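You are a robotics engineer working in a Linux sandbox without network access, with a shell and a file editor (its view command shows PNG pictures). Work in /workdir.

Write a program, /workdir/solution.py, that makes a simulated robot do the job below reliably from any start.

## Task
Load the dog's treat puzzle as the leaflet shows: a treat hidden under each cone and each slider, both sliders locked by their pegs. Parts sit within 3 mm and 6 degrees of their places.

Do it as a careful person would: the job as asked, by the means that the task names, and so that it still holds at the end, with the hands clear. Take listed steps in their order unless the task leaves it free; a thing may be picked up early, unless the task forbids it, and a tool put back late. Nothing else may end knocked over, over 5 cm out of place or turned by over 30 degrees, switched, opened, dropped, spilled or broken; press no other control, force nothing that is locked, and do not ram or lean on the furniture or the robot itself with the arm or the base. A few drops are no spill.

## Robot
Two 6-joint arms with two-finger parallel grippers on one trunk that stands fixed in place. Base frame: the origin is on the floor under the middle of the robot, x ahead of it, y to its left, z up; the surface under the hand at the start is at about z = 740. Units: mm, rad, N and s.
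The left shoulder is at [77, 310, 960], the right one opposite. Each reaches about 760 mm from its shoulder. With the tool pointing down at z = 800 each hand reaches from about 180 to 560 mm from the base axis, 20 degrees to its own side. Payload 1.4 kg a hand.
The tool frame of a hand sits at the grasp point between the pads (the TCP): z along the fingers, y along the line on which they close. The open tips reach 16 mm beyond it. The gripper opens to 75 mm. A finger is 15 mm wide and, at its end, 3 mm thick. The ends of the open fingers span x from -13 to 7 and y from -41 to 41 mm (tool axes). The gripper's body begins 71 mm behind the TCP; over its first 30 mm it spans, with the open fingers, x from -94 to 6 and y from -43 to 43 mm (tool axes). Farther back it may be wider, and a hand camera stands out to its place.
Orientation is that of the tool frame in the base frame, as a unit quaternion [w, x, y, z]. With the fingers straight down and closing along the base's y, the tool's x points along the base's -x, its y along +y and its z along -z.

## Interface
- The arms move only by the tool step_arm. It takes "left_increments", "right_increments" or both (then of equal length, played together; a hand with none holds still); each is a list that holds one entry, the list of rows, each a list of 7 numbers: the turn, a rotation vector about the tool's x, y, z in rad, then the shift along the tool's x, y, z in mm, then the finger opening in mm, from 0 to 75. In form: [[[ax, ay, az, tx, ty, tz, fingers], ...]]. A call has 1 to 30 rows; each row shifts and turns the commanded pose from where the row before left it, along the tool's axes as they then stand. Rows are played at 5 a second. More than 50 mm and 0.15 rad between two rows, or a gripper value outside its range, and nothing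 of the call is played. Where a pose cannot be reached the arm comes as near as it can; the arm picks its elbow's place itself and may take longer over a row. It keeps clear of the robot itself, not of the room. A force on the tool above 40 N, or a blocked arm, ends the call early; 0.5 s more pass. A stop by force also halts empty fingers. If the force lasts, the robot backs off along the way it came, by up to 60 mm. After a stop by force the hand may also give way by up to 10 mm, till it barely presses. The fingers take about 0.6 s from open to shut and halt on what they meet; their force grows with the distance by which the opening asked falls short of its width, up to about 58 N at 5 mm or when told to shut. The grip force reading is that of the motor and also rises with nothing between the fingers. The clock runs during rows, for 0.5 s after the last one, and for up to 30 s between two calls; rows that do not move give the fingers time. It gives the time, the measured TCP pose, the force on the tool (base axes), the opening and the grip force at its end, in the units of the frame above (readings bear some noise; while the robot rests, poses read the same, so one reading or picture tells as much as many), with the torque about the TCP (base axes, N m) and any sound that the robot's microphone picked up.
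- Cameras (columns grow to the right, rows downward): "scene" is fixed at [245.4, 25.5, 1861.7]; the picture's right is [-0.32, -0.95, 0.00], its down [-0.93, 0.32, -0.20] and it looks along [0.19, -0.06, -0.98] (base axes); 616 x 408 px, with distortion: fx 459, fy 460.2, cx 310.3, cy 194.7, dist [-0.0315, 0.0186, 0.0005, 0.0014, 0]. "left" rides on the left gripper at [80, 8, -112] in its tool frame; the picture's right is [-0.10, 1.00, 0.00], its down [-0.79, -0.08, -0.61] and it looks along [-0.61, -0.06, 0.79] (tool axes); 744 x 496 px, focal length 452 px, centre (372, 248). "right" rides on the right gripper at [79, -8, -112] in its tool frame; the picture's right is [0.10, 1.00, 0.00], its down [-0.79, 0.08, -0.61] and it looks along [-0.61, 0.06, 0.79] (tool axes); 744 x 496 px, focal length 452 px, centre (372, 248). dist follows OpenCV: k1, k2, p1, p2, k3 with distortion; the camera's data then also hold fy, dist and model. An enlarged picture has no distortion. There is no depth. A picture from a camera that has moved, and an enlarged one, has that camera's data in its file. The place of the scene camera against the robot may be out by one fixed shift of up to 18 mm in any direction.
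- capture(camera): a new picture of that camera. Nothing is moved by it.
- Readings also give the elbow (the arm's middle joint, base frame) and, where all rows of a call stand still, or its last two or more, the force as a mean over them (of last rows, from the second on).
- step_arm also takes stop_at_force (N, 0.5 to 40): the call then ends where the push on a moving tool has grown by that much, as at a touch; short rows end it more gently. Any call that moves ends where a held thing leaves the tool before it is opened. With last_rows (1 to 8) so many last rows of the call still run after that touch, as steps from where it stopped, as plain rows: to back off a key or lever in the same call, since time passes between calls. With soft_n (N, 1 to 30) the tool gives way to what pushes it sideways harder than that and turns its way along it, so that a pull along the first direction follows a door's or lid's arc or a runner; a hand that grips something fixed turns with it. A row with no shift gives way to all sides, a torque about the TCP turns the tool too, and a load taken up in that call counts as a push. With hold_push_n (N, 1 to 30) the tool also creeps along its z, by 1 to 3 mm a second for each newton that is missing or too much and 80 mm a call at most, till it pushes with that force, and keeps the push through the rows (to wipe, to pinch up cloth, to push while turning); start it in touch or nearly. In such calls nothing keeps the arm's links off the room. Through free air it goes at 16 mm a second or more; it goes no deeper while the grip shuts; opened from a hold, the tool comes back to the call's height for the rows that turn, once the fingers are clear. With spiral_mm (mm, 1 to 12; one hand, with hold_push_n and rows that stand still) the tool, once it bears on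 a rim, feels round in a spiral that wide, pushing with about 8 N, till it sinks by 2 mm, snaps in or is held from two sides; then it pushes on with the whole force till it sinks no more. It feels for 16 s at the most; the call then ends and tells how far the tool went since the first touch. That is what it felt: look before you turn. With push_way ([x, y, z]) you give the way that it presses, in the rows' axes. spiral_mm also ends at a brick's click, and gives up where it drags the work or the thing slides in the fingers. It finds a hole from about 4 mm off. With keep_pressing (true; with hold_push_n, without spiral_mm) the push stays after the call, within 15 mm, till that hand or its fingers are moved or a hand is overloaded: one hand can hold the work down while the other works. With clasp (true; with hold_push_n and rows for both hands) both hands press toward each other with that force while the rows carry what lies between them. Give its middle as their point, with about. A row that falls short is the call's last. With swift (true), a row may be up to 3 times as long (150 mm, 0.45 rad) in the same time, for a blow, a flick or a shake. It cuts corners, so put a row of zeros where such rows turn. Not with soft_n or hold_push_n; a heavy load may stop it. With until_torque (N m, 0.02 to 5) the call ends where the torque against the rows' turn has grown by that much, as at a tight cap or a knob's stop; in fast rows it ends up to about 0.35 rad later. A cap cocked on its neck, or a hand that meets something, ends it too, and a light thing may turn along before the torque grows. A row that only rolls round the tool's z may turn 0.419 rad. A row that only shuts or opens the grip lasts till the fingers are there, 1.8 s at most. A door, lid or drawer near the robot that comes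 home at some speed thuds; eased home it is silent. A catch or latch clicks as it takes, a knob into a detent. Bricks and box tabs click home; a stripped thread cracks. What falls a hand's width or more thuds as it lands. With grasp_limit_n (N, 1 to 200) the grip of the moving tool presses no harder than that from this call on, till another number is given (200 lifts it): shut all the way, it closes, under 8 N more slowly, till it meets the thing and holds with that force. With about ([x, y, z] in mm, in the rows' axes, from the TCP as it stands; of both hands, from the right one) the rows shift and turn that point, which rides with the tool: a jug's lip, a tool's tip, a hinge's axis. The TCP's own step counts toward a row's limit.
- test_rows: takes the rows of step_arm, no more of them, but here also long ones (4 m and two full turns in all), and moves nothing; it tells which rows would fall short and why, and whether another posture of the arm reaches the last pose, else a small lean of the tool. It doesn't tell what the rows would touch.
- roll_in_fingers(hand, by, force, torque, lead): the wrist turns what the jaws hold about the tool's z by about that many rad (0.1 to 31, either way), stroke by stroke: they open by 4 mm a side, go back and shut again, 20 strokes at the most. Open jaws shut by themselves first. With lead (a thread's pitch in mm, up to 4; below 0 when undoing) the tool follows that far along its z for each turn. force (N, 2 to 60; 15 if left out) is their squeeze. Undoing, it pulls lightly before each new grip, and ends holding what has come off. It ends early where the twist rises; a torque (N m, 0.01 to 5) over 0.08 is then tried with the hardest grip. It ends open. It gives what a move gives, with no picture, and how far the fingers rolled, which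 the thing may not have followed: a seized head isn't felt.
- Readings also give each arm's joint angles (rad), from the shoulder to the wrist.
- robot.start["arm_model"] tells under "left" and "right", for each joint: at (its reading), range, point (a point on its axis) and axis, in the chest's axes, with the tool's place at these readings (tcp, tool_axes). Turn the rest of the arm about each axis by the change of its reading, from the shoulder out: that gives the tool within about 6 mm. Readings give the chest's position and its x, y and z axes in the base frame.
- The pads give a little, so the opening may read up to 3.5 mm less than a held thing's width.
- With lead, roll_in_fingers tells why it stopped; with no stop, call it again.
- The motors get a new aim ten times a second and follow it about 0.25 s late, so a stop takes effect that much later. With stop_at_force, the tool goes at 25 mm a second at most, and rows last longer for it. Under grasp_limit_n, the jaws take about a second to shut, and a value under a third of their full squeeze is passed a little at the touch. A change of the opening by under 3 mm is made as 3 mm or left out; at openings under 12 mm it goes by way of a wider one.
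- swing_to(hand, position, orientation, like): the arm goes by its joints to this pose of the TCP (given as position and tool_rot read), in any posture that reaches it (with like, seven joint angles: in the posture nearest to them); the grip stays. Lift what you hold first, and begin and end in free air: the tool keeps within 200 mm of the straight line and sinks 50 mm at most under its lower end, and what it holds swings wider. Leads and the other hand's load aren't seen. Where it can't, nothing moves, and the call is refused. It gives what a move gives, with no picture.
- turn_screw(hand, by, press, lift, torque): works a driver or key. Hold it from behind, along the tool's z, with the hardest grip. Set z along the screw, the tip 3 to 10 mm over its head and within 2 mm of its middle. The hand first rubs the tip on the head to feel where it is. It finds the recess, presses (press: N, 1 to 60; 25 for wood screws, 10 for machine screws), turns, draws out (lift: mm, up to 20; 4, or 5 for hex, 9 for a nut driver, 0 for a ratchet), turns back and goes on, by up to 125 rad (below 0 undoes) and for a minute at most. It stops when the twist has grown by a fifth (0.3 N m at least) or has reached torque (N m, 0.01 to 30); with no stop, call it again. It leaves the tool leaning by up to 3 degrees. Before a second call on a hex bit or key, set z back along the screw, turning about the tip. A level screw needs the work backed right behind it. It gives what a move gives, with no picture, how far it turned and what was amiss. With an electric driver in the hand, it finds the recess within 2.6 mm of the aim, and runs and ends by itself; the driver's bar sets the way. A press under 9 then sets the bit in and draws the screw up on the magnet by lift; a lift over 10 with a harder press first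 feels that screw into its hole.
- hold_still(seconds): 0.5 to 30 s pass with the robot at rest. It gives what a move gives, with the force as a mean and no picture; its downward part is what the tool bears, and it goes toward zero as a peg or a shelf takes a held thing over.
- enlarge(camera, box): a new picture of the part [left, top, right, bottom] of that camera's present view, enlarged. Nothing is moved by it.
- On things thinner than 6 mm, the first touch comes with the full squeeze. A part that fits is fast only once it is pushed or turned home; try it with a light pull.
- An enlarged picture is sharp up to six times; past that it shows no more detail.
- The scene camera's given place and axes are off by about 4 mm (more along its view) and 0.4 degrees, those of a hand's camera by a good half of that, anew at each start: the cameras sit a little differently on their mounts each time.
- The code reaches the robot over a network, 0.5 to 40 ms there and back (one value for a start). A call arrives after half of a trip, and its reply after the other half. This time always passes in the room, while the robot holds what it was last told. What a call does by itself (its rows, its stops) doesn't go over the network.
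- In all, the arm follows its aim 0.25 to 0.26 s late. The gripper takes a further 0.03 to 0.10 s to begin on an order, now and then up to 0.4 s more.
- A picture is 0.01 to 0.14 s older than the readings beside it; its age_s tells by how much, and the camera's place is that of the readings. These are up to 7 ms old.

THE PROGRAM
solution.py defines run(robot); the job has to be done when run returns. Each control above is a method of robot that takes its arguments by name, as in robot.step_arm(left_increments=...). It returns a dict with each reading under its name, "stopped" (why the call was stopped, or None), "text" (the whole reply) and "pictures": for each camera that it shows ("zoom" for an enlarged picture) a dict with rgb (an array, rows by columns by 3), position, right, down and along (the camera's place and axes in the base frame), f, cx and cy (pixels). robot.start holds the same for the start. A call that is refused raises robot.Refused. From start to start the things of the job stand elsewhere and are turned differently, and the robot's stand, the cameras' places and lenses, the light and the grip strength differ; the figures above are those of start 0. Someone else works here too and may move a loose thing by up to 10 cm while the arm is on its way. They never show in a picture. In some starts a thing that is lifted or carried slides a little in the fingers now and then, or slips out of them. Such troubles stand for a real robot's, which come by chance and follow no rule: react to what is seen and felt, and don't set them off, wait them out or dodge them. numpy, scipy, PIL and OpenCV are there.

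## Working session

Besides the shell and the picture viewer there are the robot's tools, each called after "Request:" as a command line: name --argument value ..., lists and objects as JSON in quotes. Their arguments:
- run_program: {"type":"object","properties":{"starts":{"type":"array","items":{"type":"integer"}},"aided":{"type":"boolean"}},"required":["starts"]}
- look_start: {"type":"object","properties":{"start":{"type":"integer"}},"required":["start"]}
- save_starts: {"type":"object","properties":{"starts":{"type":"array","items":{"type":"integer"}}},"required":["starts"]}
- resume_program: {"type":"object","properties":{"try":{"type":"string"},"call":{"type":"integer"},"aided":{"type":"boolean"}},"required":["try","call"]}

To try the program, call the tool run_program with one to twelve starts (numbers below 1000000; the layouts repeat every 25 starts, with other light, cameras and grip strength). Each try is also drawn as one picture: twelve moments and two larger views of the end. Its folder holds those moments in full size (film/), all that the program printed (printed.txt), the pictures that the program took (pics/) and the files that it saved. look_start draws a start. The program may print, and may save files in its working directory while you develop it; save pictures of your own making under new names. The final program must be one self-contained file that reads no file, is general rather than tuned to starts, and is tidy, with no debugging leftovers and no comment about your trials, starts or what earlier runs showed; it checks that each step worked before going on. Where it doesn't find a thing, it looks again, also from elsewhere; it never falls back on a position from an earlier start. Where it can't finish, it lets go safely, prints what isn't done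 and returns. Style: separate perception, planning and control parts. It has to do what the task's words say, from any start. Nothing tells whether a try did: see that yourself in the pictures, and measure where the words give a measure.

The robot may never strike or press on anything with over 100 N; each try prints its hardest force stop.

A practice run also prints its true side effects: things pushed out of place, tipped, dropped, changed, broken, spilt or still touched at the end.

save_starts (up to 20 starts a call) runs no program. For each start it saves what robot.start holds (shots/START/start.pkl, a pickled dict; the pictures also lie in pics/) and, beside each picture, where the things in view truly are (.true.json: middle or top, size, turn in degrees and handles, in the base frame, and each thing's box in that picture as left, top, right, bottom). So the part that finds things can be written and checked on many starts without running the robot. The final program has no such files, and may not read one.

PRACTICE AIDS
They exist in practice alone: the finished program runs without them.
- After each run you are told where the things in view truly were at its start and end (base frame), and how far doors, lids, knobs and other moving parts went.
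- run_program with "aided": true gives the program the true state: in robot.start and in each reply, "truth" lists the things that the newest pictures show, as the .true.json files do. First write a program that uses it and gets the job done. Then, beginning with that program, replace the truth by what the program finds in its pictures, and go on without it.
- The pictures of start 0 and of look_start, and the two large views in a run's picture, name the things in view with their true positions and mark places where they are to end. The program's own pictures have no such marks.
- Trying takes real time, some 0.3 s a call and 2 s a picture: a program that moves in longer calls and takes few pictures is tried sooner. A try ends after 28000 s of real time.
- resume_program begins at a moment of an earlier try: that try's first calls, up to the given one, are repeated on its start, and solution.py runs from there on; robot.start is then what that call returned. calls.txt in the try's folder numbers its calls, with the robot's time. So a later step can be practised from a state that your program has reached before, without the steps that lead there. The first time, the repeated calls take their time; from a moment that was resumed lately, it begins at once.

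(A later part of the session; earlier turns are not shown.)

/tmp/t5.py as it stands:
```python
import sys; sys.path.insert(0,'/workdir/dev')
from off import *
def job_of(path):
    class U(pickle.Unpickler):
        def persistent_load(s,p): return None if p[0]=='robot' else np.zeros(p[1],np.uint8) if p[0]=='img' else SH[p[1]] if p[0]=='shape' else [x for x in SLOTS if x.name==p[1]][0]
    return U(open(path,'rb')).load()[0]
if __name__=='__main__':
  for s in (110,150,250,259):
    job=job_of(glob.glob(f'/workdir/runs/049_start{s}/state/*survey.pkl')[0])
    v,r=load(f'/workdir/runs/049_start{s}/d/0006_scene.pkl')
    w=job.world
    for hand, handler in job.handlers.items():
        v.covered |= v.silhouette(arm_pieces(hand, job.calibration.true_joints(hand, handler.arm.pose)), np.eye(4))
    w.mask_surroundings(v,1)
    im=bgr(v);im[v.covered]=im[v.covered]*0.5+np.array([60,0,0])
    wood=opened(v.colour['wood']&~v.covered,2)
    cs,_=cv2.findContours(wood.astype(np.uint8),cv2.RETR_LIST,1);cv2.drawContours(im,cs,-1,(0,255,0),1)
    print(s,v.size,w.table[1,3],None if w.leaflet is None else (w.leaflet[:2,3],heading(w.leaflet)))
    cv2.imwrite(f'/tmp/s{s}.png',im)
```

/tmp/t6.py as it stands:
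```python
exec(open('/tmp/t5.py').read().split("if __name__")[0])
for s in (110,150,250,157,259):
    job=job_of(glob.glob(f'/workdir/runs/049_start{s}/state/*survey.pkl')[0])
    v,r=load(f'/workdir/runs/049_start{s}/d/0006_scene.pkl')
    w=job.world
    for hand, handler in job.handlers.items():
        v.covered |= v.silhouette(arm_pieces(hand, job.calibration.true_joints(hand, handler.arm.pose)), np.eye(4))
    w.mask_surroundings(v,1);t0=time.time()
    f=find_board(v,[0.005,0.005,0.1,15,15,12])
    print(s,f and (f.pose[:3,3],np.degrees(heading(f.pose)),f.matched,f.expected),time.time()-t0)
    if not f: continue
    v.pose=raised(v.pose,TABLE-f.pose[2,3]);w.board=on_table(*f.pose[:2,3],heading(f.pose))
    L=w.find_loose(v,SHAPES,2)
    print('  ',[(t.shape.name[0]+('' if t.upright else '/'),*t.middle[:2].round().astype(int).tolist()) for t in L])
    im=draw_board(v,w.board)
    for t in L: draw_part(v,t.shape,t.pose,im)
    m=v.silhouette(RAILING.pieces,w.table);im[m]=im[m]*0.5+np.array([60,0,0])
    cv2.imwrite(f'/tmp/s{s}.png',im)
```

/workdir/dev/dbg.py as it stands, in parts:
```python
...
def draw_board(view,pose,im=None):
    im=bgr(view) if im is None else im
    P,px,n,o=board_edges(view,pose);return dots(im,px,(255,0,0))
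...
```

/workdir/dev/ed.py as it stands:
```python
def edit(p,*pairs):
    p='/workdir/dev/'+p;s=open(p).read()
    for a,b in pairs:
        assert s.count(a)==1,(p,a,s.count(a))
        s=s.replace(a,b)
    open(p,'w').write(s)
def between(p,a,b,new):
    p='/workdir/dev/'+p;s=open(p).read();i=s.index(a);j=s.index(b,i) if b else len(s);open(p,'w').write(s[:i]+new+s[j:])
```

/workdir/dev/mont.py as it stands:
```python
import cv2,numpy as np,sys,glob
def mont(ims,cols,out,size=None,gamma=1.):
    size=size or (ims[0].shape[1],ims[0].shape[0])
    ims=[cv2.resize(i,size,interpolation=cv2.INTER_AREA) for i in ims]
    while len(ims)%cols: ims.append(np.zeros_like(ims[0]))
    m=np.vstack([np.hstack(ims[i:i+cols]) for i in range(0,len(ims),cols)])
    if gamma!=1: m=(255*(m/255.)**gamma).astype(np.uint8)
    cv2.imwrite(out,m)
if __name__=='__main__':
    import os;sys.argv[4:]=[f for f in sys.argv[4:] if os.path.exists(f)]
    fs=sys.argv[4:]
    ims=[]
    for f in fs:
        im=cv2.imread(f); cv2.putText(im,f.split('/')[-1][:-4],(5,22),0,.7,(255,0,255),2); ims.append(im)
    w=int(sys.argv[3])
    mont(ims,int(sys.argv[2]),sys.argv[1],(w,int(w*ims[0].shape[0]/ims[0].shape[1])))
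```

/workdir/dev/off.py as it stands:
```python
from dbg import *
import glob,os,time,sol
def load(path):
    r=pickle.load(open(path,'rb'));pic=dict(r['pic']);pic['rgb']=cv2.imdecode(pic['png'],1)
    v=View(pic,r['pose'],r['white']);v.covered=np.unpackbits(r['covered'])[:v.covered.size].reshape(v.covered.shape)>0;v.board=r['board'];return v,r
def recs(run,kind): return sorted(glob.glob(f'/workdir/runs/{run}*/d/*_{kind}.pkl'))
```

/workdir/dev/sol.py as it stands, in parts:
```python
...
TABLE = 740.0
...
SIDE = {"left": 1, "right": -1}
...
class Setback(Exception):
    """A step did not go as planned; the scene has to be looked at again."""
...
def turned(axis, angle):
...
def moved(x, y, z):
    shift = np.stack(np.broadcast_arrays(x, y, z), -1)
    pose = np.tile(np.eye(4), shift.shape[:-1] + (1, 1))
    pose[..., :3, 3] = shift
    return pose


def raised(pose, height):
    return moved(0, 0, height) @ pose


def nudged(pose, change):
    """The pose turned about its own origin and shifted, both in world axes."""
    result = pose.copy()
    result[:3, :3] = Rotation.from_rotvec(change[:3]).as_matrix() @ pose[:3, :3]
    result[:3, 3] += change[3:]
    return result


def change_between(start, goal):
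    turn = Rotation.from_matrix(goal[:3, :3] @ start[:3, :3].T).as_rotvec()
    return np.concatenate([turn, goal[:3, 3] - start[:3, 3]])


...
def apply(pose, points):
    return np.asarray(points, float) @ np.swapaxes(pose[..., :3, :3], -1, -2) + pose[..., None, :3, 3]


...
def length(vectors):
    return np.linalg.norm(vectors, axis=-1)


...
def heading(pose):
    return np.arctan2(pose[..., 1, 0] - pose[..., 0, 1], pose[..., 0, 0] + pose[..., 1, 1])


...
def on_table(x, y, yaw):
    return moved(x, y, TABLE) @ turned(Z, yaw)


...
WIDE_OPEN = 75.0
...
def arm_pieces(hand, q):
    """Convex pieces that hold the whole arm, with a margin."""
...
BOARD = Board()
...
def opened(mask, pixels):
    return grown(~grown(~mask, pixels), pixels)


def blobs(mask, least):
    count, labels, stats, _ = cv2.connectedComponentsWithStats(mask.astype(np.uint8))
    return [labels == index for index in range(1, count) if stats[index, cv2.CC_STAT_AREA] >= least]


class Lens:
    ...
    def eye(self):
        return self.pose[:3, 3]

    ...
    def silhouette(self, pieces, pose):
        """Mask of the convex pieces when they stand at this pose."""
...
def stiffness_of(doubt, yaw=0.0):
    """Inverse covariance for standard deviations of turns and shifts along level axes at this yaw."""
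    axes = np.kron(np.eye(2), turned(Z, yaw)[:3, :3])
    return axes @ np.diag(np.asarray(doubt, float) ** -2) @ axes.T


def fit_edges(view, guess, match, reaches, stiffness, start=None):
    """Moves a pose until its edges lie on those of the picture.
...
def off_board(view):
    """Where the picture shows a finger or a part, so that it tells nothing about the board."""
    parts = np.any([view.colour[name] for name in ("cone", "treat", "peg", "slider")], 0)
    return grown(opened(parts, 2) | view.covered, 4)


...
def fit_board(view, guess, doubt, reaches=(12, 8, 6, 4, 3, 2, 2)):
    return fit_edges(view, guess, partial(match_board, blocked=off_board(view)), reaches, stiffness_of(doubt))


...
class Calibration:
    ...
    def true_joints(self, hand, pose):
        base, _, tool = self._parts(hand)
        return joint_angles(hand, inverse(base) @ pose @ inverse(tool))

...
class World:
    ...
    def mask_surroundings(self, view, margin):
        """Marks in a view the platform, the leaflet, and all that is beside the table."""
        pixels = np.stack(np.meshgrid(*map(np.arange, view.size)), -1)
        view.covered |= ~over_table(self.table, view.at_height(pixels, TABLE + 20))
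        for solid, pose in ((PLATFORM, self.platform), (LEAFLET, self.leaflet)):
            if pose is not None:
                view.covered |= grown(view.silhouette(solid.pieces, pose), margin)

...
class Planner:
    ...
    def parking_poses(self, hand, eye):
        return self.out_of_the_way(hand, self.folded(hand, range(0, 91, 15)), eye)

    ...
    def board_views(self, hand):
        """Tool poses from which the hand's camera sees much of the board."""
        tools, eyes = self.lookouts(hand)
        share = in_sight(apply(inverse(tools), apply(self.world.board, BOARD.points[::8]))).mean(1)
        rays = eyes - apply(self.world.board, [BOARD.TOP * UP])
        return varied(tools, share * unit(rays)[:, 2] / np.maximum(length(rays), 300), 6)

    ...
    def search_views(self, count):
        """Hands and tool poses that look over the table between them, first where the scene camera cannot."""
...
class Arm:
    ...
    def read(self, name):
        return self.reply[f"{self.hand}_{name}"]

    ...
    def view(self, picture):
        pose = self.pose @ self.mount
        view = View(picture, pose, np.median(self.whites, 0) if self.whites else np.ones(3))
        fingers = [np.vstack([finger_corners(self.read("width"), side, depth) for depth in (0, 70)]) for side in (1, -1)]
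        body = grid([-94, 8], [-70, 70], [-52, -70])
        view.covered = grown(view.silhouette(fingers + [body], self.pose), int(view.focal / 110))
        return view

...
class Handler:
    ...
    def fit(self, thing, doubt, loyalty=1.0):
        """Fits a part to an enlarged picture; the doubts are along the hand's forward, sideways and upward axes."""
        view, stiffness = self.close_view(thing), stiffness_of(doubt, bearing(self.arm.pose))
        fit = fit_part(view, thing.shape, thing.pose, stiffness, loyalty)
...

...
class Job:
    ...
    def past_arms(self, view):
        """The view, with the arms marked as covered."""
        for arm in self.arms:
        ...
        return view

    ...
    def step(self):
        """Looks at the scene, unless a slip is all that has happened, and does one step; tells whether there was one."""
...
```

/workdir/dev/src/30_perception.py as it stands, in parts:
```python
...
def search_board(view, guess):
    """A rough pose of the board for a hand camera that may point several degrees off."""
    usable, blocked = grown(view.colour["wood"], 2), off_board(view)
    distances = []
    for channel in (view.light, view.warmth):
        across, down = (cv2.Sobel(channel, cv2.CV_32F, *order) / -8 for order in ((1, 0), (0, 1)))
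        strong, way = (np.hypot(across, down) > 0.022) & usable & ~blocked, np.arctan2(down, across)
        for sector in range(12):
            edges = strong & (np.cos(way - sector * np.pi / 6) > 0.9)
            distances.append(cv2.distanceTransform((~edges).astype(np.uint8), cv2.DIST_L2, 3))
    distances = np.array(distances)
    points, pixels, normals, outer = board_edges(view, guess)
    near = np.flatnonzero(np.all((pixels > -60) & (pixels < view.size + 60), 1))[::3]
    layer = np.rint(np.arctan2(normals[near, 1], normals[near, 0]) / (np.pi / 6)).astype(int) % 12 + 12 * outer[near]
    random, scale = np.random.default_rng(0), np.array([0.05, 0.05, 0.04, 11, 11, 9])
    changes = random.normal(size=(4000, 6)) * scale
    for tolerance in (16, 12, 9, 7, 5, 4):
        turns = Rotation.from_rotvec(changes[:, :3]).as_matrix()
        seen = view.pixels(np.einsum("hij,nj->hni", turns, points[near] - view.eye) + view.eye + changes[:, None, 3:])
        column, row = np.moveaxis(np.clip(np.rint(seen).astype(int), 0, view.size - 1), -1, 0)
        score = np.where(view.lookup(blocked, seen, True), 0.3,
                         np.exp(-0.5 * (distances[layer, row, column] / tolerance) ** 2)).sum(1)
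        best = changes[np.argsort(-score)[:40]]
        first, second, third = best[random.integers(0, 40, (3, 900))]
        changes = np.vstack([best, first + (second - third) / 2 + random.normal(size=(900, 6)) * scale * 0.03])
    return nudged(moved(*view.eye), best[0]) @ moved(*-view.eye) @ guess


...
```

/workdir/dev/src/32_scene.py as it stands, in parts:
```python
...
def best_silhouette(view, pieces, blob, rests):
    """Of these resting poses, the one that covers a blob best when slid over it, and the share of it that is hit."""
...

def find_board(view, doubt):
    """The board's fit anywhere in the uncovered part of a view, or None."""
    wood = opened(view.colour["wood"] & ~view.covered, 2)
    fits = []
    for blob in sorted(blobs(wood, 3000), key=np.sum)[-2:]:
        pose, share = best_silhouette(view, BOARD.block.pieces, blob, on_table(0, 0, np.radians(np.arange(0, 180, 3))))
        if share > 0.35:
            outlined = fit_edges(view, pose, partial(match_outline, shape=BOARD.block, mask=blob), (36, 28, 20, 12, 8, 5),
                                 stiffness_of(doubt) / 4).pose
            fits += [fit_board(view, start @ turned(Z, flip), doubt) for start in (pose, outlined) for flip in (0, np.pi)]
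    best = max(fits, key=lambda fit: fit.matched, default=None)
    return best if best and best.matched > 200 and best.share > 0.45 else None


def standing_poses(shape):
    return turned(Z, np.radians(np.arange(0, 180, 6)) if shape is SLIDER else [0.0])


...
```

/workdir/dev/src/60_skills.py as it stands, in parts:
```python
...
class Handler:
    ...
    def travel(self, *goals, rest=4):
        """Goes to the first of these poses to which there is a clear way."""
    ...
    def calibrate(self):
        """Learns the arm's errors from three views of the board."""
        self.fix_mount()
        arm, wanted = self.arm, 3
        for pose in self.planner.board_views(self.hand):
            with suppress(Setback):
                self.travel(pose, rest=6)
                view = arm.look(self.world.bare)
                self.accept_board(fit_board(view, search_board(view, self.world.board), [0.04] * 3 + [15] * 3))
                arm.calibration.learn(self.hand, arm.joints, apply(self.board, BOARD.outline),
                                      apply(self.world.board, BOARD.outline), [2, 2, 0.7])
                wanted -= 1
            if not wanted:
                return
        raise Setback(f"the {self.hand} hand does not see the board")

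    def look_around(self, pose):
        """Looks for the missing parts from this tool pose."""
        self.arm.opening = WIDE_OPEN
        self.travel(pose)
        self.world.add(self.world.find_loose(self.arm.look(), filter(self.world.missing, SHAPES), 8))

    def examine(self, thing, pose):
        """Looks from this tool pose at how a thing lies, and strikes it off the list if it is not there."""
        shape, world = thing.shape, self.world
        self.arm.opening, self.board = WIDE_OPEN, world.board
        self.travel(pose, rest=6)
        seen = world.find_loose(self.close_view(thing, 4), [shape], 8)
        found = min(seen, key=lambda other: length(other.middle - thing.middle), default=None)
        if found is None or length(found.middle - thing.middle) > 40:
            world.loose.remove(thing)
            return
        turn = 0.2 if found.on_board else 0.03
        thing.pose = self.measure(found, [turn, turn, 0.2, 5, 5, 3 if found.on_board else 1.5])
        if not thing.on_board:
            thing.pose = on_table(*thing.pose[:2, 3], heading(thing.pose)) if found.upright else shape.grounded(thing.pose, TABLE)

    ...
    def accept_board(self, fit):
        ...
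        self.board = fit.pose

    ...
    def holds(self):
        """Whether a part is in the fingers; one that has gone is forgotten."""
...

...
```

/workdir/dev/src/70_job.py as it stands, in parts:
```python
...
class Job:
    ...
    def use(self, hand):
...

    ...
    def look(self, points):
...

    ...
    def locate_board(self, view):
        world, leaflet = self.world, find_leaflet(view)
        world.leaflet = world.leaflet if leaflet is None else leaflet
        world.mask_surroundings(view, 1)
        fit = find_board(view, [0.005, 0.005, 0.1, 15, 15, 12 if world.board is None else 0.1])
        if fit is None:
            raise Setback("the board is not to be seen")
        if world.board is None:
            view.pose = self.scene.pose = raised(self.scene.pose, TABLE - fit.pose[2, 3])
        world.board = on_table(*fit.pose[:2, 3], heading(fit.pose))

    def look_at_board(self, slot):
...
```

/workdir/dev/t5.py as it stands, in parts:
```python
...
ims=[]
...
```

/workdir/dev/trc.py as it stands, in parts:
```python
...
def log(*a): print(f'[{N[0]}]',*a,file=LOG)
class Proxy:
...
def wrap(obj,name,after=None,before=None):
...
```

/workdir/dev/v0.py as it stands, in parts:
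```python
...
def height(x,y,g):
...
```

View /tmp/m.png

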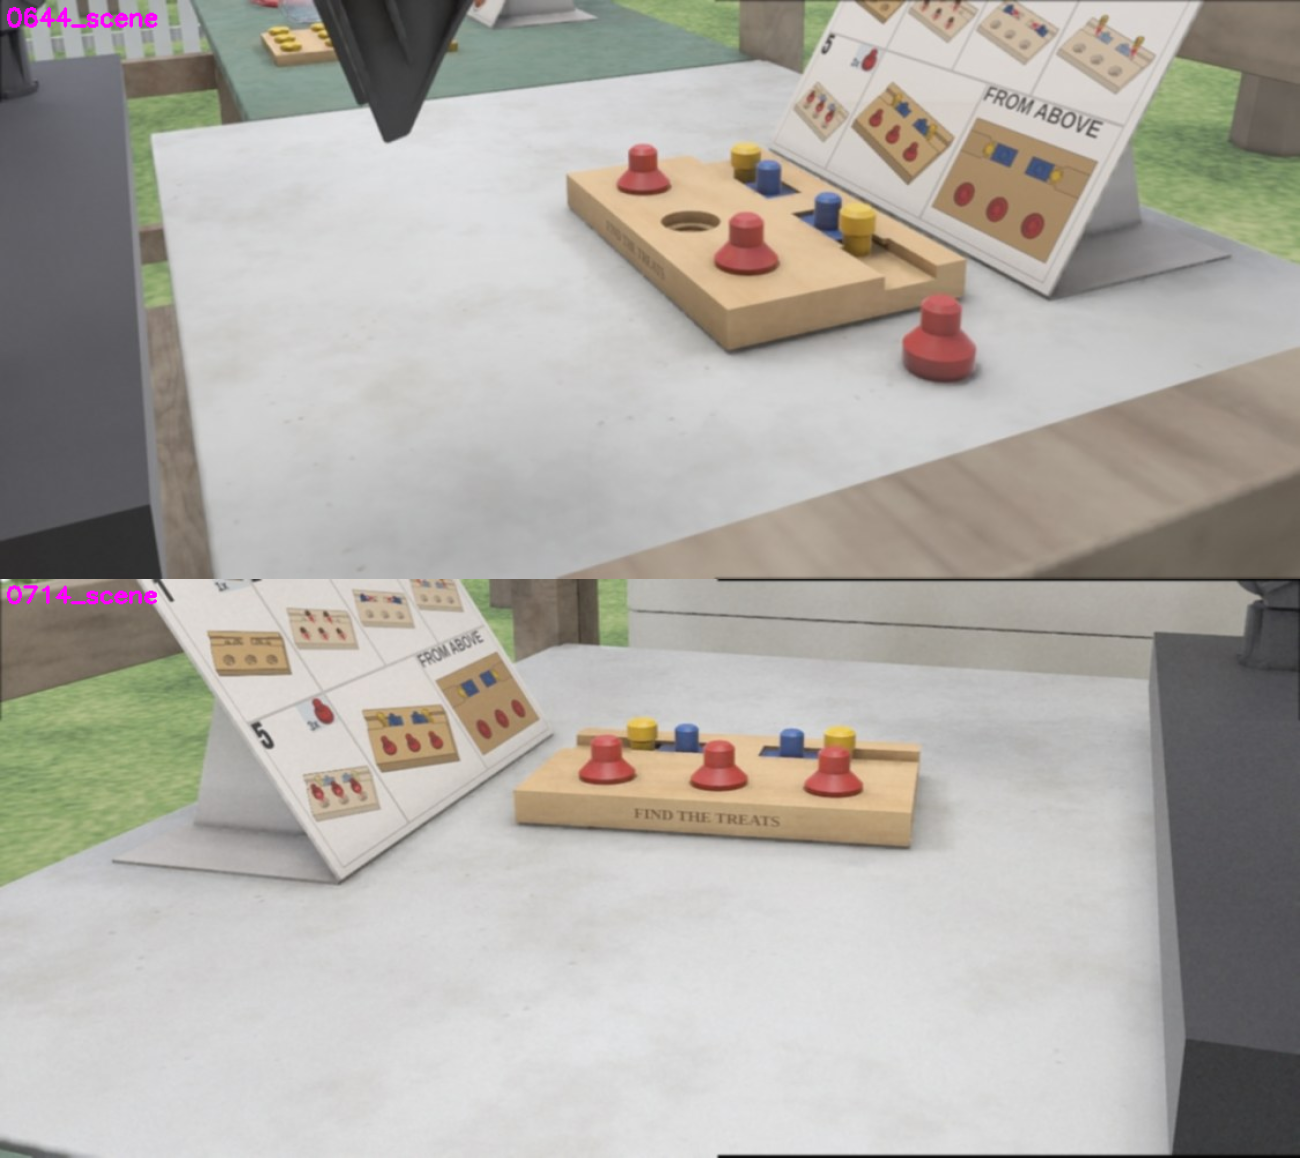

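```bash
cd /workdir/dev; cat > /tmp/t8.py <<'EOF'
exec(open('/tmp/t5.py').read().split("if __name__")[0])
s=110
job=job_of(sorted(glob.glob(f'/workdir/runs/050_start{s}/state/*step.pkl'))[-1])
v,r=load(sorted(glob.glob(f'/workdir/runs/050_start{s}/d/*_scene.pkl'))[-1])
w=job.world
job.past_arms(v);w.mask_surroundings(v,1)
f=fit_board(v,w.board,[0.005,0.005,0.1,15,15,0.1]);print(f.matched,f.expected,change_between(w.board,f.pose), w.board[:3,3],np.degrees(heading(w.board)))
im=draw_board(v,f.pose)
wood=opened(v.colour['wood']&~v.covered,2)
im[v.covered]=im[v.covered]*0.5+np.array([60,0,0])
cs,_=cv2.findContours(wood.astype(np.uint8),cv2.RETR_LIST,1);cv2.drawContours(im,cs,-1,(255,0,255),1)
print([b.sum() for b in blobs(wood,3000)])
cv2.imwrite('/tmp/m.png',im)
EOF
python3 /tmp/t8.py; grep "SURVEY" ../runs/050_start110/log.txt | cut -c1-60; grep -B12 "SURVEY" ../runs/050_start110/log.txt | grep "fit board" | awk '{print $1,$4}' | tr '\n' ' '
```

```text
214 273 [-0.   -0.01  0.   -0.15 -0.05  0.01] [626.63 -62.31 740.  ] -91.23306136204863
[np.int64(29230), np.int64(14301)]
[6] SURVEY board [626.56 -62.31] -91.2 [('t', 341, -284), ('
[20] SURVEY board [626.55 -62.28] -91.2 [('t', 341, -284), (
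[24] SURVEY board [626.55 -62.28] -91.2 [('t', 341, -284), (
[38] SURVEY board [626.59 -62.27] -91.2 [('t', 341, -284), (
[42] SURVEY board [626.59 -62.27] -91.2 [('t', 341, -284), (
[52] SURVEY board [626.55 -62.27] -91.2 [('t', 341, -284), (
[82] SURVEY board [626.54 -62.28] -91.2 [('t', 341, -284), (
[116] SURVEY board [626.55 -62.28] -91.2 [('t', 341, -284), 
[163] SURVEY board [626.59 -62.27] -91.2 [('t', 439, 188), (
[204] SURVEY board [626.55 -62.28] -91.2 [('t', 601, 319), (
[260] SURVEY board [626.6  -62.26] -91.2 [('s', 742, -321), 
[284] SURVEY board [626.6  -62.26] -91.2 [('s', 742, -321), 
[347] SURVEY board [626.61 -62.27] -91.2 [('s', 742, -321), 
[376] SURVEY board [626.6  -62.28] -91.2 [('s', 361, -11), (
[433] SURVEY board [626.61 -62.27] -91.2 [('p', 512, -312), 
[472] SURVEY board [626.61 -62.27] -91.2 [('p', 751, 237), (
[516] SURVEY board [626.63 -62.3 ] -91.2 [('c', 642, -295), 
[559] SURVEY board [626.63 -62.31] -91.2 [('c', 642, -295), 
[6] 3/235 [6] 2/197 [6] 4/198 [6] 3/178 [6] 73/547 [6] 495/535 [6] 153/570 [6] 496/535 [13] 419/444 [15] 515/547 [20] 1/229 [20] 2/183 [20] 1/211 [20] 1/183 [20] 134/540 [20] 490/535 [20] 153/544 [20] 489/535 [24] 2/218 [24] 0/183 [24] 1/196 [24] 2/163 [24] 126/544 [24] 492/535 [24] 153/544 [24] 491/535 [31] 464/478 [33] 444/463 [38] 3/224 [38] 1/183 [38] 0/199 [38] 2/182 [38] 130/543 [38] 490/535 [38] 153/544 [38] 492/535 [42] 2/233 [42] 2/187 [42] 3/198 [42] 2/182 [42] 126/540 [42] 490/535 [42] 155/544 [42] 491/535 [52] 1/237 [52] 0/193 [52] 1/190 [52] 4/156 [52] 127/541 [52] 491/535 [52] 154/544 [52] 491/535 [79] 2/231 [79] 2/183 [79] 1/202 [79] 2/162 [79] 134/539 [79] 487/535 [79] 154/544 [79] 487/535 [113] 1/229 [113] 3/183 [113] 1/199 [113] 0/170 [113] 135/541 [113] 491/535 [113] 154/544 [113] 491/535 [160]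 2/236 [160] 0/187 [160] 0/201 [160] 1/173 [160] 127/540 [160] 482/528 [160] 156/540 [160] 485/528 [201] 1/229 [201] 3/185 [201] 4/174 [201] 4/158 [201] 129/529 [201] 467/509 [201] 154/531 [201] 466/508 [257] 1/229 [257] 1/186 [257] 1/194 [257] 0/168 [257] 131/533 [257] 466/508 [257] 155/530 [257] 467/507 [281] 2/235 [281] 2/185 [281] 0/200 [281] 3/162 [281] 61/519 [281] 194/517 [281] 156/539 [281] 472/519 [343] 2/194 [343] 2/185 [343] 1/163 [343] 54/491 [343] 165/481 [343] 155/515 [343] 412/470 [372] 1/189 [372] 2/179 [372] 3/164 [372] 52/493 [372] 169/479 [372] 155/515 [372] 412/471 [430] 2/234 [430] 3/187 [430] 1/191 [430] 3/162 [430] 50/463 [430] 136/442 [430] 149/488 [430] 370/434 [469] 3/241 [469] 2/186 [469] 0/200 [469] 2/162 [469] 49/457 [469] 134/429 [469] 144/475 [469] 354/413 [512] 2/234 [512] 1/187 [512] 1/232 [512] 2/184 [512] 42/429 [512] 96/401 [512] 140/451 [512] 325/392 [556] 0/222 [556] 3/185 [556] 33/359 [556] 91/348 [556] 124/375 [556] 271/335 
```

View /tmp/m.png

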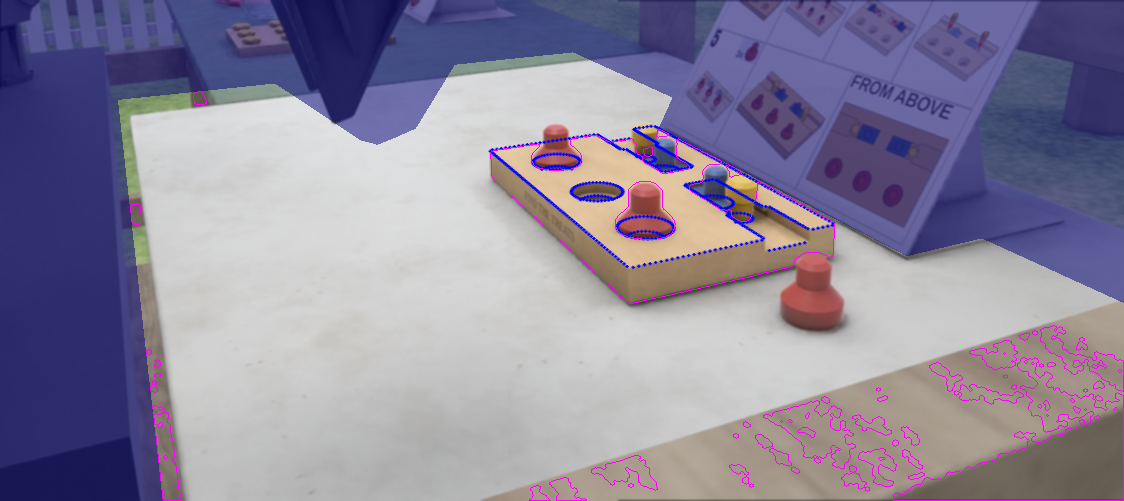

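```bash
cd /workdir/dev; cat > p1.py <<'EOF'
from ed import *
between('src/32_scene.py','def find_board(view, doubt):','def standing_poses','''def board_guesses(view):
    """Rough poses of the board, from the largest patches of wood in the uncovered part of a view."""
    lenient = copy.copy(view)
    lenient.covered = off_board(view)
    stiffness = stiffness_of([0.02, 0.02, 0.4, 60, 60, 4])
    for blob in sorted(blobs(opened(view.colour["wood"] & ~view.covered, 2), 3000), key=np.sum)[-2:]:
        pose, share = best_silhouette(lenient, BOARD.block.pieces, blob, on_table(0, 0, np.radians(np.arange(0, 180, 3))))
        if share > 0.35:
            match = partial(match_outline, shape=BOARD.block, mask=blob)
            outlined = fit_edges(lenient, pose, match, (36, 28, 20, 12, 8, 5), stiffness).pose
            yield from (start @ turned(Z, flip) for start in (pose, outlined) for flip in (0, np.pi))


def find_board(view, known):
    """The board's fit anywhere in a view, or None; once a pose is known, so is the height."""
    doubt = [0.005, 0.005, 0.1, 15, 15, 12 if known is None else 0.1]
    starts = [*board_guesses(view), *([] if known is None else [known])]
    best = max((fit_board(view, start, doubt) for start in starts), key=lambda fit: fit.matched * fit.share, default=None)
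    return best if best and best.matched * best.share > 80 and best.share > 0.45 else None


''')
edit('src/70_job.py',('find_board(view, [0.005, 0.005, 0.1, 15, 15, 12 if world.board is None else 0.1])','find_board(view, world.board)'))
EOF
python3 p1.py; python3 build.py; cat > /tmp/t9.py <<'EOF'
exec(open('/tmp/t5.py').read().split("if __name__")[0])
import sys
for run in sorted(glob.glob('/workdir/runs/050*'))+sorted(glob.glob('/workdir/runs/043*')):
    steps=sorted(glob.glob(run+'/state/*step.pkl'));scenes=sorted(glob.glob(run+'/d/*_scene.pkl'))
    out=[]
    for st in (steps[1],steps[len(steps)*2//3],steps[-1]):
        n=int(os.path.basename(st)[:4]);sc=[x for x in scenes if int(os.path.basename(x)[:4])>n]
        if not sc: continue
        job=job_of(st);w=job.world
        if w.board is None: continue
        v,r=load(sc[0])
        for h,hd in job.handlers.items():
            pose=job.planner.parking_poses(h,v.eye)[0]
            v.covered|=v.silhouette(arm_pieces(h,job.calibration.true_joints(h,pose)),np.eye(4))
        w.mask_surroundings(v,1)
        for known in (None,moved(70,0,0)@w.board,w.board):
            f=find_board(v,known)
            out.append('NONE' if f is None else f"{f.matched}/{f.expected} {length(apply(f.pose,BOARD.outline)-apply(w.board,BOARD.outline)).max():.0f}")
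        out.append('|')
    print(os.path.basename(run),'  '.join(out),flush=True)
EOF
python3 /tmp/t9.py
```

```text
050_start110 492/535 2  493/535 3  493/535 3  |  214/269 2  215/271 3  215/270 1  |  213/269 2  217/275 3  217/275 3  |
050_start150 493/555 1  494/555 1  494/555 1  |  411/493 1  412/496 3  412/496 3  |  207/264 1  209/265 3  209/265 3  |
050_start157 615/634 2  614/634 1  615/634 1  |  371/383 2  371/383 1  371/383 1  |  238/247 2  238/247 2  238/247 2  |
050_start202 627/646 2  626/647 1  626/647 1  |  406/414 1  407/414 7  407/414 7  |  270/275 1  271/275 1  271/275 1  |
050_start250 435/541 1  438/541 1  438/541 1  |  195/238 1  194/238 2  194/238 2  |  199/236 1  200/236 2  200/236 2  |
050_start259 680/699 0  680/699 2  680/699 2  |  451/460 1  451/460 2  451/460 2  |  285/290 0  285/290 0  285/290 0  |
043_start100 683/707 2  683/707 6  683/707 6  |  445/464 0  445/464 0  446/464 0  |  278/283 0  278/283 0  278/283 0  |
043_start101 690/703 1  690/703 1  690/703 1  |  437/441 1  437/440 1  437/440 1  |  285/290 2  285/289 0  285/289 0  |
043_start102 684/701 0  685/701 0  685/701 0  |  462/470 0  462/470 0  462/470 0  |  282/286 0  282/286 0  282/286 0  |
043_start103 688/701 4  685/701 1  685/701 1  |  431/436 1  433/437 0  433/437 0  |  284/287 1  284/287 1  285/288 1  |
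043_start104 690/709 1  691/709 0  691/709 0  |  448/452 1  449/453 1  449/453 1  |  279/283 1  279/283 0  279/283 0  |
043_start105 672/699 1  672/699 1  673/699 1  |  411/421 1  411/420 1  411/420 1  |  273/282 1  270/282 2  273/283 1  |
043_start106 654/668 1  653/668 0  653/668 0  |  397/404 0  397/404 0  397/404 0  |  263/267 1  263/266 3  263/266 3  |
043_start107 682/705 2  682/705 4  682/705 4  |  458/462 1  458/462 1  458/462 1  |  283/286 2  283/286 1  283/286 1  |
043_start108 668/697 5  667/697 3  667/697 3  |  403/413 6  400/409 3  400/409 3  |  280/280 1  279/280 1  279/280 1  |
043_start109 664/701 1  665/701 4  665/701 4  |  432/443 1  432/443 1  432/443 1  |  278/283 1  278/282 5  278/282 5  |
043_start110 
043_start111 668/701 1  668/701 1  668/701 1  |  398/401 7  398/403 1  398/403 1  |  280/285 2  280/285 1  280/285 1  |
```

```bash
cd /workdir/dev; cat > p1.py <<'EOF'
from ed import *
edit('src/32_scene.py',('stiffness_of([0.02, 0.02, 0.4, 60, 60, 4])','stiffness_of([1e-4, 1e-4, 0.4, 60, 60, 1e-3])'))
EOF
python3 p1.py; python3 build.py; sed -i 's/:.0f}")/:.1f}")/' /tmp/t9.py; python3 /tmp/t9.py; sed -i 's/find_board(v,\[0.005,0.005,0.1,15,15,12\])/find_board(v,None)/' /tmp/t6.py; python3 /tmp/t6.py
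```

```text
050_start110 492/535 1.8  492/535 1.4  492/535 1.4  |  215/270 2.5  215/270 1.5  215/270 1.5  |  215/273 2.5  214/273 1.5  214/273 1.5  |
050_start150 493/555 1.3  494/555 1.3  494/555 1.3  |  409/492 1.5  409/492 1.3  409/492 1.3  |  206/264 1.5  206/265 1.2  206/265 1.2  |
050_start157 615/634 1.6  614/634 1.4  615/634 1.4  |  371/383 1.6  371/383 1.4  371/383 1.4  |  238/249 1.6  238/249 1.4  238/249 1.4  |
050_start202 627/647 1.5  626/647 1.4  626/647 1.4  |  406/414 1.5  406/413 1.3  406/413 1.3  |  271/275 1.4  271/275 1.3  271/275 1.3  |
050_start250 435/541 0.9  434/541 0.9  435/541 0.9  |  195/238 0.9  193/238 0.9  193/238 0.9  |  199/236 0.9  199/236 0.9  199/236 0.9  |
050_start259 680/699 0.3  679/699 0.3  679/699 0.3  |  450/459 0.4  450/459 0.3  450/459 0.3  |  285/290 0.2  285/290 0.2  285/290 0.2  |
043_start100 681/705 0.4  681/705 0.3  681/705 0.3  |  445/464 0.4  446/464 0.4  446/464 0.4  |  278/283 0.2  278/283 0.3  278/283 0.3  |
043_start101 690/703 0.6  690/703 0.6  690/703 0.6  |  436/441 0.4  436/441 0.3  436/441 0.3  |  284/289 0.4  285/289 0.2  285/289 0.2  |
043_start102 685/701 0.4  685/701 0.2  685/701 0.2  |  462/470 0.5  462/470 0.2  462/470 0.2  |  282/286 0.2  282/286 0.1  282/286 0.1  |
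043_start103 685/701 0.7  685/701 0.5  685/701 0.5  |  431/436 0.6  433/437 0.5  433/437 0.5  |  284/287 0.9  284/287 0.5  285/288 0.5  |
043_start104 690/709 0.5  691/709 0.5  691/709 0.5  |  448/452 0.7  449/453 0.6  449/453 0.6  |  279/283 0.9  279/283 0.5  279/283 0.5  |
043_start105 671/699 0.9  672/699 0.9  673/699 0.9  |  410/419 0.9  411/420 0.8  411/420 0.8  |  271/282 1.0  269/283 0.7  273/283 0.7  |
043_start106 653/668 0.6  653/668 0.5  653/668 0.5  |  397/404 0.5  397/404 0.4  397/404 0.4  |  263/267 0.5  263/267 0.4  263/267 0.4  |
043_start107 682/705 1.5  681/705 1.3  682/705 1.3  |  458/462 1.4  458/462 1.3  458/462 1.3  |  283/286 1.6  283/286 1.2  283/286 1.2  |
043_start108 666/697 1.3  666/697 1.0  667/697 1.0  |  399/418 1.1  400/419 0.8  400/419 0.8  |  280/280 1.1  279/280 0.7  279/280 0.7  |
043_start109 664/701 0.9  664/701 0.5  664/701 0.5  |  432/443 0.8  432/443 0.5  432/443 0.5  |  278/283 1.0  278/283 0.6  278/283 0.6  |
043_start110 
043_start111 668/701 0.9  668/701 0.7  668/701 0.7  |  398/402 1.1  398/403 0.6  398/403 0.6  |  280/285 1.8  280/285 0.7  280/285 0.7  |
110 (array([626.21, -62.88, 738.74]), np.float64(-91.21207456377992), 495, 535) 1.9635083675384521
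   [('t', 341, -284), ('t', 369, -202), ('t', 439, 187), ('t', 493, 217), ('t', 600, 318), ('s', 742, -321), ('p', 512, -312), ('p', 750, 236), ('c', 641, -295), ('c', 467, 82), ('c', 560, 230)]
150 (array([ 502.97, -107.89,  732.41]), np.float64(-173.20785975762752), 476, 535) 2.2864253520965576
   [('t', 364, -404), ('t', 431, -374), ('t', 314, 105), ('t', 395, 72), ('t', 501, 225), ('s', 685, -296), ('p', 564, -276), ('p', 592, 186), ('c/', 521, -473), ('c', 498, 102)]
250 (array([517.72, -99.8 , 742.56]), np.float64(-172.8133274285744), 439, 541) 0.6458487510681152
   [('t', 511, 231), ('t', 325, 105), ('t', 409, 82), ('t', 449, -377), ('t', 382, -408), ('s', 636, 71), ('s', 704, -283), ('p', 601, 193), ('p', 581, -272), ('c', 530, 167), ('c', 503, 87), ('c', 545, -484)]
157 (array([ 473.75, -215.89,  741.26]), np.float64(168.69252014352764), 618, 634) 1.244189977645874
   [('t', 379, -431), ('t', 514, -487), ('t', 414, 17), ('t', 345, 48), ('t', 433, 207), ('s', 603, -473), ('s', 614, -30), ('p', 549, -385), ('p', 649, 116), ('c', 659, -569), ('c', 486, -37), ('c', 578, 118)]
259 (array([501.97, -98.35, 725.63]), np.float64(5.809628744438653), 680, 699) 0.6695048809051514
   [('t', 436, -299), ('t', 371, -251), ('t', 498, 81), ('t', 298, 181), ('t/', 448, 143), ('s', 563, -308), ('s', 621, 80), ('p', 503, -250), ('p', 614, 261), ('c', 580, -423), ('c', 539, 184), ('c', 515, 284)]
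```

```bash
cd /workdir/dev; cat > p1.py <<'EOF'
from ed import *
edit('src/70_job.py',
('''        if fit is None:
            raise Setback("the board is not to be seen")
        if world.board is None:
            view.pose = self.scene.pose = raised(self.scene.pose, TABLE - fit.pose[2, 3])
        world.board = on_table(*fit.pose[:2, 3], heading(fit.pose))
''','''        if fit and world.board is None:
            view.pose = self.scene.pose = raised(self.scene.pose, TABLE - fit.pose[2, 3])
        pose = (fit or self.seek_board()).pose
        world.board = on_table(*pose[:2, 3], heading(pose))

    def seek_board(self):
        """Looks for the board with the cameras of the free hands, first where it was seen last."""
        views = [(hand, pose) for hand in SIDE if self.world.board is not None for pose in self.planner.board_views(hand)[:2]]
        for hand, pose in itertools.chain(views, self.planner.search_views(8)):
            fit = None if self.handlers[hand].holds() else self.use(hand).look_for_board(pose)
            if fit:
                return fit
        raise Setback("the board is not to be seen")
'''))
edit('src/60_skills.py',
('''                self.accept_board(fit_board(view, search_board(view, self.world.board), [0.04] * 3 + [15] * 3))
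''','''                self.accept_board(search_board(view, self.world.board))
'''),
('''    def look_around(self, pose):
        """Looks for the missing parts from this tool pose."""
        self.arm.opening = WIDE_OPEN
        self.travel(pose)
''','''    def go_to_lookout(self, pose):
        self.arm.opening = WIDE_OPEN
        self.travel(pose, rest=6)

    def look_for_board(self, pose):
        """The board's fit as it shows from this tool pose, or None."""
        self.go_to_lookout(pose)
        view = self.arm.look()
        self.world.mask_surroundings(view, 8)
        fits = (search_board(view, guess) for guess in board_guesses(view))
        return next((fit for fit in fits if fit.matched > 120 and fit.share > 0.8), None)

    def look_around(self, pose):
        """Looks for the missing parts from this tool pose."""
        self.go_to_lookout(pose)
'''),
('''        self.arm.opening, self.board = WIDE_OPEN, world.board
        self.travel(pose, rest=6)
''','''        self.board = world.board
        self.go_to_lookout(pose)
'''),
('''        self.arm.opening = WIDE_OPEN
        self.travel(pose, rest=6)
        self.find_board()
        return''','''        self.go_to_lookout(pose)
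        self.find_board()
        return'''))
edit('src/30_perception.py',
('"""A rough pose of the board for a hand camera that may point several degrees off."""','"""Fits the board for a hand camera that may point several degrees off."""'),
('''    return nudged(moved(*view.eye), best[0]) @ moved(*-view.eye) @ guess
''','''    return fit_board(view, nudged(moved(*view.eye), best[0]) @ moved(*-view.eye) @ guess, [0.04] * 3 + [15] * 3)
'''))
EOF
python3 p1.py; cat > e12.py <<'EOF'
from trc import *
_fb=sol.find_board
def run(robot):
    sol.find_board=lambda v,k:None
    sol.MOST_STEPS=6
    wrap(Handler,'look_for_board',lambda f,s,p:log('LOOK_FOR_BOARD',s.hand,p[:3,3],f and (f.matched,f.expected,f.pose[:3,3],np.degrees(heading(f.pose)))))
    sol.run(Proxy(robot))
EOF
python3 build.py e12
```

```text
(no output)
```

Request:
run_program --starts '[125,130,135]' --aided true

```text
start 125: the program ran to its end; ended at 381 s after 204 calls; force stops 0; side effects: none; picture: runs/051_start125/film.png
truly, at the start (base frame, mm): puzzle board middle [509.0, -101.0, 756.0], turned -173.0 degrees; round dog treat middle [400.0, 80.0, 746.0], turned 7.0 degrees; round dog treat middle [316.0, 102.0, 746.0], turned 156.0 degrees; round dog treat middle [504.0, 226.0, 746.0], turned 102.0 degrees; round dog treat middle [436.0, -370.0, 746.0], turned 73.0 degrees; round dog treat middle [370.0, -400.0, 746.0], turned 121.0 degrees; puzzle cone middle [495.0, 86.0, 764.0], turned 66.0 degrees; puzzle cone middle [522.0, 163.0, 764.0], turned -75.0 degrees; puzzle cone middle [530.0, -473.0, 764.0], turned 51.0 degrees; puzzle slider middle [630.0, 67.0, 756.0], turned -99.0 degrees; locking peg middle [594.0, 189.0, 765.0], turned -15.0 degrees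; puzzle slider middle [694.0, -287.0, 756.0], turned -8.0 degrees; locking peg middle [569.0, -272.0, 765.0], turned -97.0 degrees
truly, at the end (base frame, mm): puzzle board middle [509.0, -101.0, 756.0], turned -173.0 degrees; round dog treat middle [400.0, 80.0, 746.0], turned 7.0 degrees; round dog treat middle [316.0, 102.0, 746.0], turned 156.0 degrees; round dog treat middle [409.0, -64.0, 754.0], turned 140.0 degrees; round dog treat middle [468.0, -157.0, 754.0], turned 162.0 degrees; round dog treat middle [503.0, -51.0, 754.0], turned 99.0 degrees; puzzle cone middle [495.0, 86.0, 764.0], turned 66.0 degrees; puzzle cone middle [522.0, 163.0, 764.0], turned -75.0 degrees; puzzle cone middle [530.0, -473.0, 764.0], turned 51.0 degrees; puzzle slider middle [630.0, 67.0, 756.0], turned -99.0 degrees; locking peg middle [594.0, 189.0, 765.0], turned -15.0 degrees; puzzle slider middle [694.0, -287.0, 756.0], turned -8.0 degrees; locking peg middle [569.0, -272.0, 765.0], turned -97.0 degrees
Looking again: the treat is not where it should be.
Not done: the treat under slider 1 is not in its place; the slider 1 is not in its place; the peg behind slider 1 is not in its place; the treat under slider 2 is not in its place; the slider 2 is not in its place; the peg behind slider 2 is not in its place; the treat under cone 1 is not in its place; the cone 1 is not in its place; the treat under cone 2 is not in its place; the cone 2 is not in its place; the treat under cone 3 is not in its place; the cone 3 is not in its place.

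start 130: the program ran to its end; ended at 376 s after 172 calls; force stops 0; side effects: none; picture: runs/051_start130/film.png
truly, at the start (base frame, mm): puzzle board middle [419.0, -113.0, 756.0], turned -176.0 degrees; round dog treat middle [347.0, 39.0, 746.0], turned 175.0 degrees; round dog treat middle [431.0, 172.0, 746.0], turned -67.0 degrees; round dog treat middle [477.0, 260.0, 746.0], turned 112.0 degrees; round dog treat middle [353.0, -269.0, 746.0], turned -36.0 degrees; round dog treat middle [470.0, -485.0, 746.0], turned 19.0 degrees; puzzle cone middle [499.0, 123.0, 764.0], turned 133.0 degrees; puzzle cone middle [597.0, 276.0, 764.0], turned -53.0 degrees; puzzle cone middle [634.0, -460.0, 764.0], turned 125.0 degrees; puzzle slider middle [607.0, 110.0, 756.0], turned 84.0 degrees; locking peg middle [706.0, 203.0, 765.0], turned -96.0 degrees; puzzle slider middle [434.0, -274.0, 756.0], turned -16.0 degrees; locking peg middle [594.0, -303.0, 765.0], turned -28.0 degrees; puzzle leaflet middle [744.0, -172.0, 873.0], turned -94.0 degrees
truly, at the end (base frame, mm): puzzle board middle [419.0, -113.0, 756.0], turned -176.0 degrees; round dog treat middle [471.0, -160.0, 754.0], turned -162.0 degrees; round dog treat middle [431.0, 172.0, 746.0], turned -67.0 degrees; round dog treat middle [322.0, -68.0, 754.0], turned 166.0 degrees; round dog treat middle [353.0, -269.0, 746.0], turned -36.0 degrees; round dog treat middle [470.0, -485.0, 746.0], turned 19.0 degrees; puzzle cone middle [499.0, 123.0, 764.0], turned 133.0 degrees; puzzle cone middle [597.0, 276.0, 764.0], turned -53.0 degrees; puzzle cone middle [634.0, -460.0, 764.0], turned 125.0 degrees; puzzle slider middle [607.0, 110.0, 756.0], turned 84.0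 degrees; locking peg middle [706.0, 203.0, 765.0], turned -96.0 degrees; puzzle slider middle [434.0, -274.0, 756.0], turned -16.0 degrees; locking peg middle [594.0, -303.0, 765.0], turned -28.0 degrees
Looking again: the treat is not where it should be.
Looking again: the treat is not where it should be.
Not done: the treat under slider 1 is not in its place; the slider 1 is not in its place; the peg behind slider 1 is not in its place; the treat under slider 2 is not in its place; the slider 2 is not in its place; the peg behind slider 2 is not in its place; the treat under cone 1 is not in its place; the cone 1 is not in its place; the treat under cone 2 is not in its place; the cone 2 is not in its place; the cone 3 is not in its place.

start 135: the program ran to its end; ended at 557 s after 238 calls; force stops 0; side effects: none; picture: runs/051_start135/film.png
truly, at the start (base frame, mm): puzzle board middle [619.0, -71.0, 756.0], turned -91.0 degrees; round dog treat middle [432.0, 181.0, 746.0], turned -31.0 degrees; round dog treat middle [596.0, 315.0, 746.0], turned -59.0 degrees; round dog treat middle [488.0, 220.0, 746.0], turned 74.0 degrees; round dog treat middle [364.0, -207.0, 746.0], turned -64.0 degrees; round dog treat middle [336.0, -288.0, 746.0], turned -171.0 degrees; puzzle cone middle [461.0, 76.0, 764.0], turned 52.0 degrees; puzzle cone middle [552.0, 220.0, 764.0], turned -75.0 degrees; puzzle cone middle [633.0, -306.0, 764.0], turned -9.0 degrees; puzzle slider middle [565.0, 141.0, 756.0], turned 0.0 degrees; locking peg middle [739.0, 220.0, 765.0], turned 104.0 degrees; puzzle slider middle [730.0, -334.0, 756.0], turned -94.0 degrees; locking peg middle [506.0, -321.0, 765.0], turned -73.0 degrees
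truly, at the end (base frame, mm): puzzle board middle [619.0, -71.0, 756.0], turned -91.0 degrees; round dog treat middle [432.0, 181.0, 746.0], turned -31.0 degrees; round dog treat middle [596.0, 315.0, 746.0], turned -59.0 degrees; round dog treat middle [572.0, 25.0, 754.0], turned 46.0 degrees; round dog treat middle [364.0, -207.0, 746.0], turned -64.0 degrees; round dog treat middle [336.0, -288.0, 746.0], turned -171.0 degrees; puzzle cone middle [461.0, 76.0, 764.0], turned 52.0 degrees; puzzle cone middle [552.0, 220.0, 764.0], turned -75.0 degrees; puzzle cone middle [633.0, -306.0, 764.0], turned -9.0 degrees; puzzle slider middle [565.0, 141.0, 756.0], turned 0.0 degrees; locking peg middle [739.0, 220.0, 765.0], turned 104.0 degrees; puzzle slider middle [730.0, -334.0, 756.0], turned -94.0 degrees; locking peg middle [506.0, -321.0, 765.0], turned -73.0 degrees
Looking again: the board is not to be seen.
Looking again: the board is not to be seen.
Looking again: the board is not to be seen.
Not done: the treat under slider 1 is not in its place; the slider 1 is not in its place; the peg behind slider 1 is not in its place; the treat under slider 2 is not in its place; the slider 2 is not in its place; the peg behind slider 2 is not in its place; the cone 1 is not in its place; the treat under cone 2 is not in its place; the cone 2 is not in its place; the treat under cone 3 is not in its place; the cone 3 is not in its place.
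```

```bash
cd /workdir/dev; grep "LOOK_FOR\|SETBACK\|SURVEY\|fit board" ../runs/051_start135/log.txt | cut -c1-130 | awk '/fit board/{printf "%s ",$4; next}{print}' | tail -60
```

```text
79/307 73/296 61/309 53/301 [8] LOOK_FOR_BOARD right [ 378. -300.  900.] None
[11] LOOK_FOR_BOARD left [320. 300. 900.] None
104/573 65/566 85/543 68/528 [13] LOOK_FOR_BOARD left [444.96  99.59 900.  ] None
[17] LOOK_FOR_BOARD right [ 481.56 -403.16  900.  ] None
[20] LOOK_FOR_BOARD left [494. 300. 900.] None
[23] LOOK_FOR_BOARD right [ 290.62 -179.94  900.  ] None
[27] LOOK_FOR_BOARD left [290.62 179.94 900.  ] None
[31] LOOK_FOR_BOARD right [ 290.62 -420.06  900.  ] None
[31] SETBACK the board is not to be seen
79/316 58/308 69/309 51/309 [38] LOOK_FOR_BOARD right [ 378. -300.  900.] None
[41] LOOK_FOR_BOARD left [320. 300. 900.] None
110/577 65/516 92/561 54/522 [43] LOOK_FOR_BOARD left [444.96  99.59 900.  ] None
[47] LOOK_FOR_BOARD right [ 481.56 -403.16  900.  ] None
[50] LOOK_FOR_BOARD left [494. 300. 900.] None
[53] LOOK_FOR_BOARD right [ 290.62 -179.94  900.  ] None
[57] LOOK_FOR_BOARD left [290.62 179.94 900.  ] None
[61] LOOK_FOR_BOARD right [ 290.62 -420.06  900.  ] None
[61] SETBACK the board is not to be seen
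86/324 62/291 81/323 59/324 [68] LOOK_FOR_BOARD right [ 378. -300.  900.] None
[71] LOOK_FOR_BOARD left [320. 300. 900.] None
109/572 68/543 86/549 68/516 [73] LOOK_FOR_BOARD left [444.96  99.59 900.  ] None
[77] LOOK_FOR_BOARD right [ 481.56 -403.16  900.  ] None
[80] LOOK_FOR_BOARD left [494. 300. 900.] None
[83] LOOK_FOR_BOARD right [ 290.62 -179.94  900.  ] None
[87] LOOK_FOR_BOARD left [290.62 179.94 900.  ] None
[91] LOOK_FOR_BOARD right [ 290.62 -420.06  900.  ] None
[91] SETBACK the board is not to be seen
37/244 53/294 45/225 55/314 [98] LOOK_FOR_BOARD right [ 378. -300.  900.] None
[101] LOOK_FOR_BOARD left [320. 300. 900.] None
99/564 59/517 74/527 60/512 [103] LOOK_FOR_BOARD left [444.96  99.59 900.  ] None
[107] LOOK_FOR_BOARD right [ 481.56 -403.16  900.  ] None
[110] LOOK_FOR_BOARD left [494. 300. 900.] None
[113] LOOK_FOR_BOARD right [ 290.62 -179.94  900.  ] None
[117] LOOK_FOR_BOARD left [290.62 179.94 900.  ] None
111/550 416/432 [121] LOOK_FOR_BOARD right [ 481.56 -196.84  900.  ] (416, 432, array([597.5 , -68.34, 726.44]), np.float64(-88.77679289645408))
[121] SURVEY board [597.5  -68.34] -88.8 [('t/90', 590, 323), ('t/90', 429, 191), ('t/90', 483, 230), ('t/90', 362, -190), ('t/90'
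449/470 456/479 527/573 74/575 481/494 [141] LOOK_FOR_BOARD left [429.89 -24.42 900.  ] (481, 494, array([597.78, -67.66, 739.78]), np.float64(-88.80730299665112))
[141] SURVEY board [597.78 -67.66] -88.8 [('t/90', 590, 323), ('t/90', 429, 191), ('t/90', 483, 230), ('t/90', 362, -190), ('t/90'
44/301 54/384 105/522 86/618 [150] LOOK_FOR_BOARD left [496.4  72.8 900. ] None
58/422 337/374 [152] LOOK_FOR_BOARD left [473.49 -62.66 865.  ] (337, 374, array([596.84, -69.66, 739.7 ]), np.float64(-88.95176705185617))
[152] SURVEY board [596.84 -69.66] -89.0 [('t/90', 590, 323), ('t/90', 429, 191), ('t/90', 483, 230), ('t/90', 362, -190), ('t/90'
461/487 511/517 348/356 67/579 478/493 [171] LOOK_FOR_BOARD left [429.89 -24.42 900.  ] (478, 493, array([597.35, -68.49, 740.17]), np.float64(-89.02884139624128))
[171] SURVEY board [597.35 -68.49] -89.0 [('t/90', 590, 323), ('t/90', 429, 191), ('t/90', 483, 230), ('t/90', 362, -190), ('t/90'
94/586 473/485 [180] LOOK_FOR_BOARD left [429.89 -24.42 900.  ] (473, 485, array([597.82, -67.59, 740.07]), np.float64(-88.91605217373902))
[180] SURVEY board [597.82 -67.59] -88.9 [('t/90', 590, 323), ('t/90', 429, 191), ('t/90', 483, 230), ('t/90', 362, -190), ('t/90'
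321/358 268/296 277/310 267/298 
```

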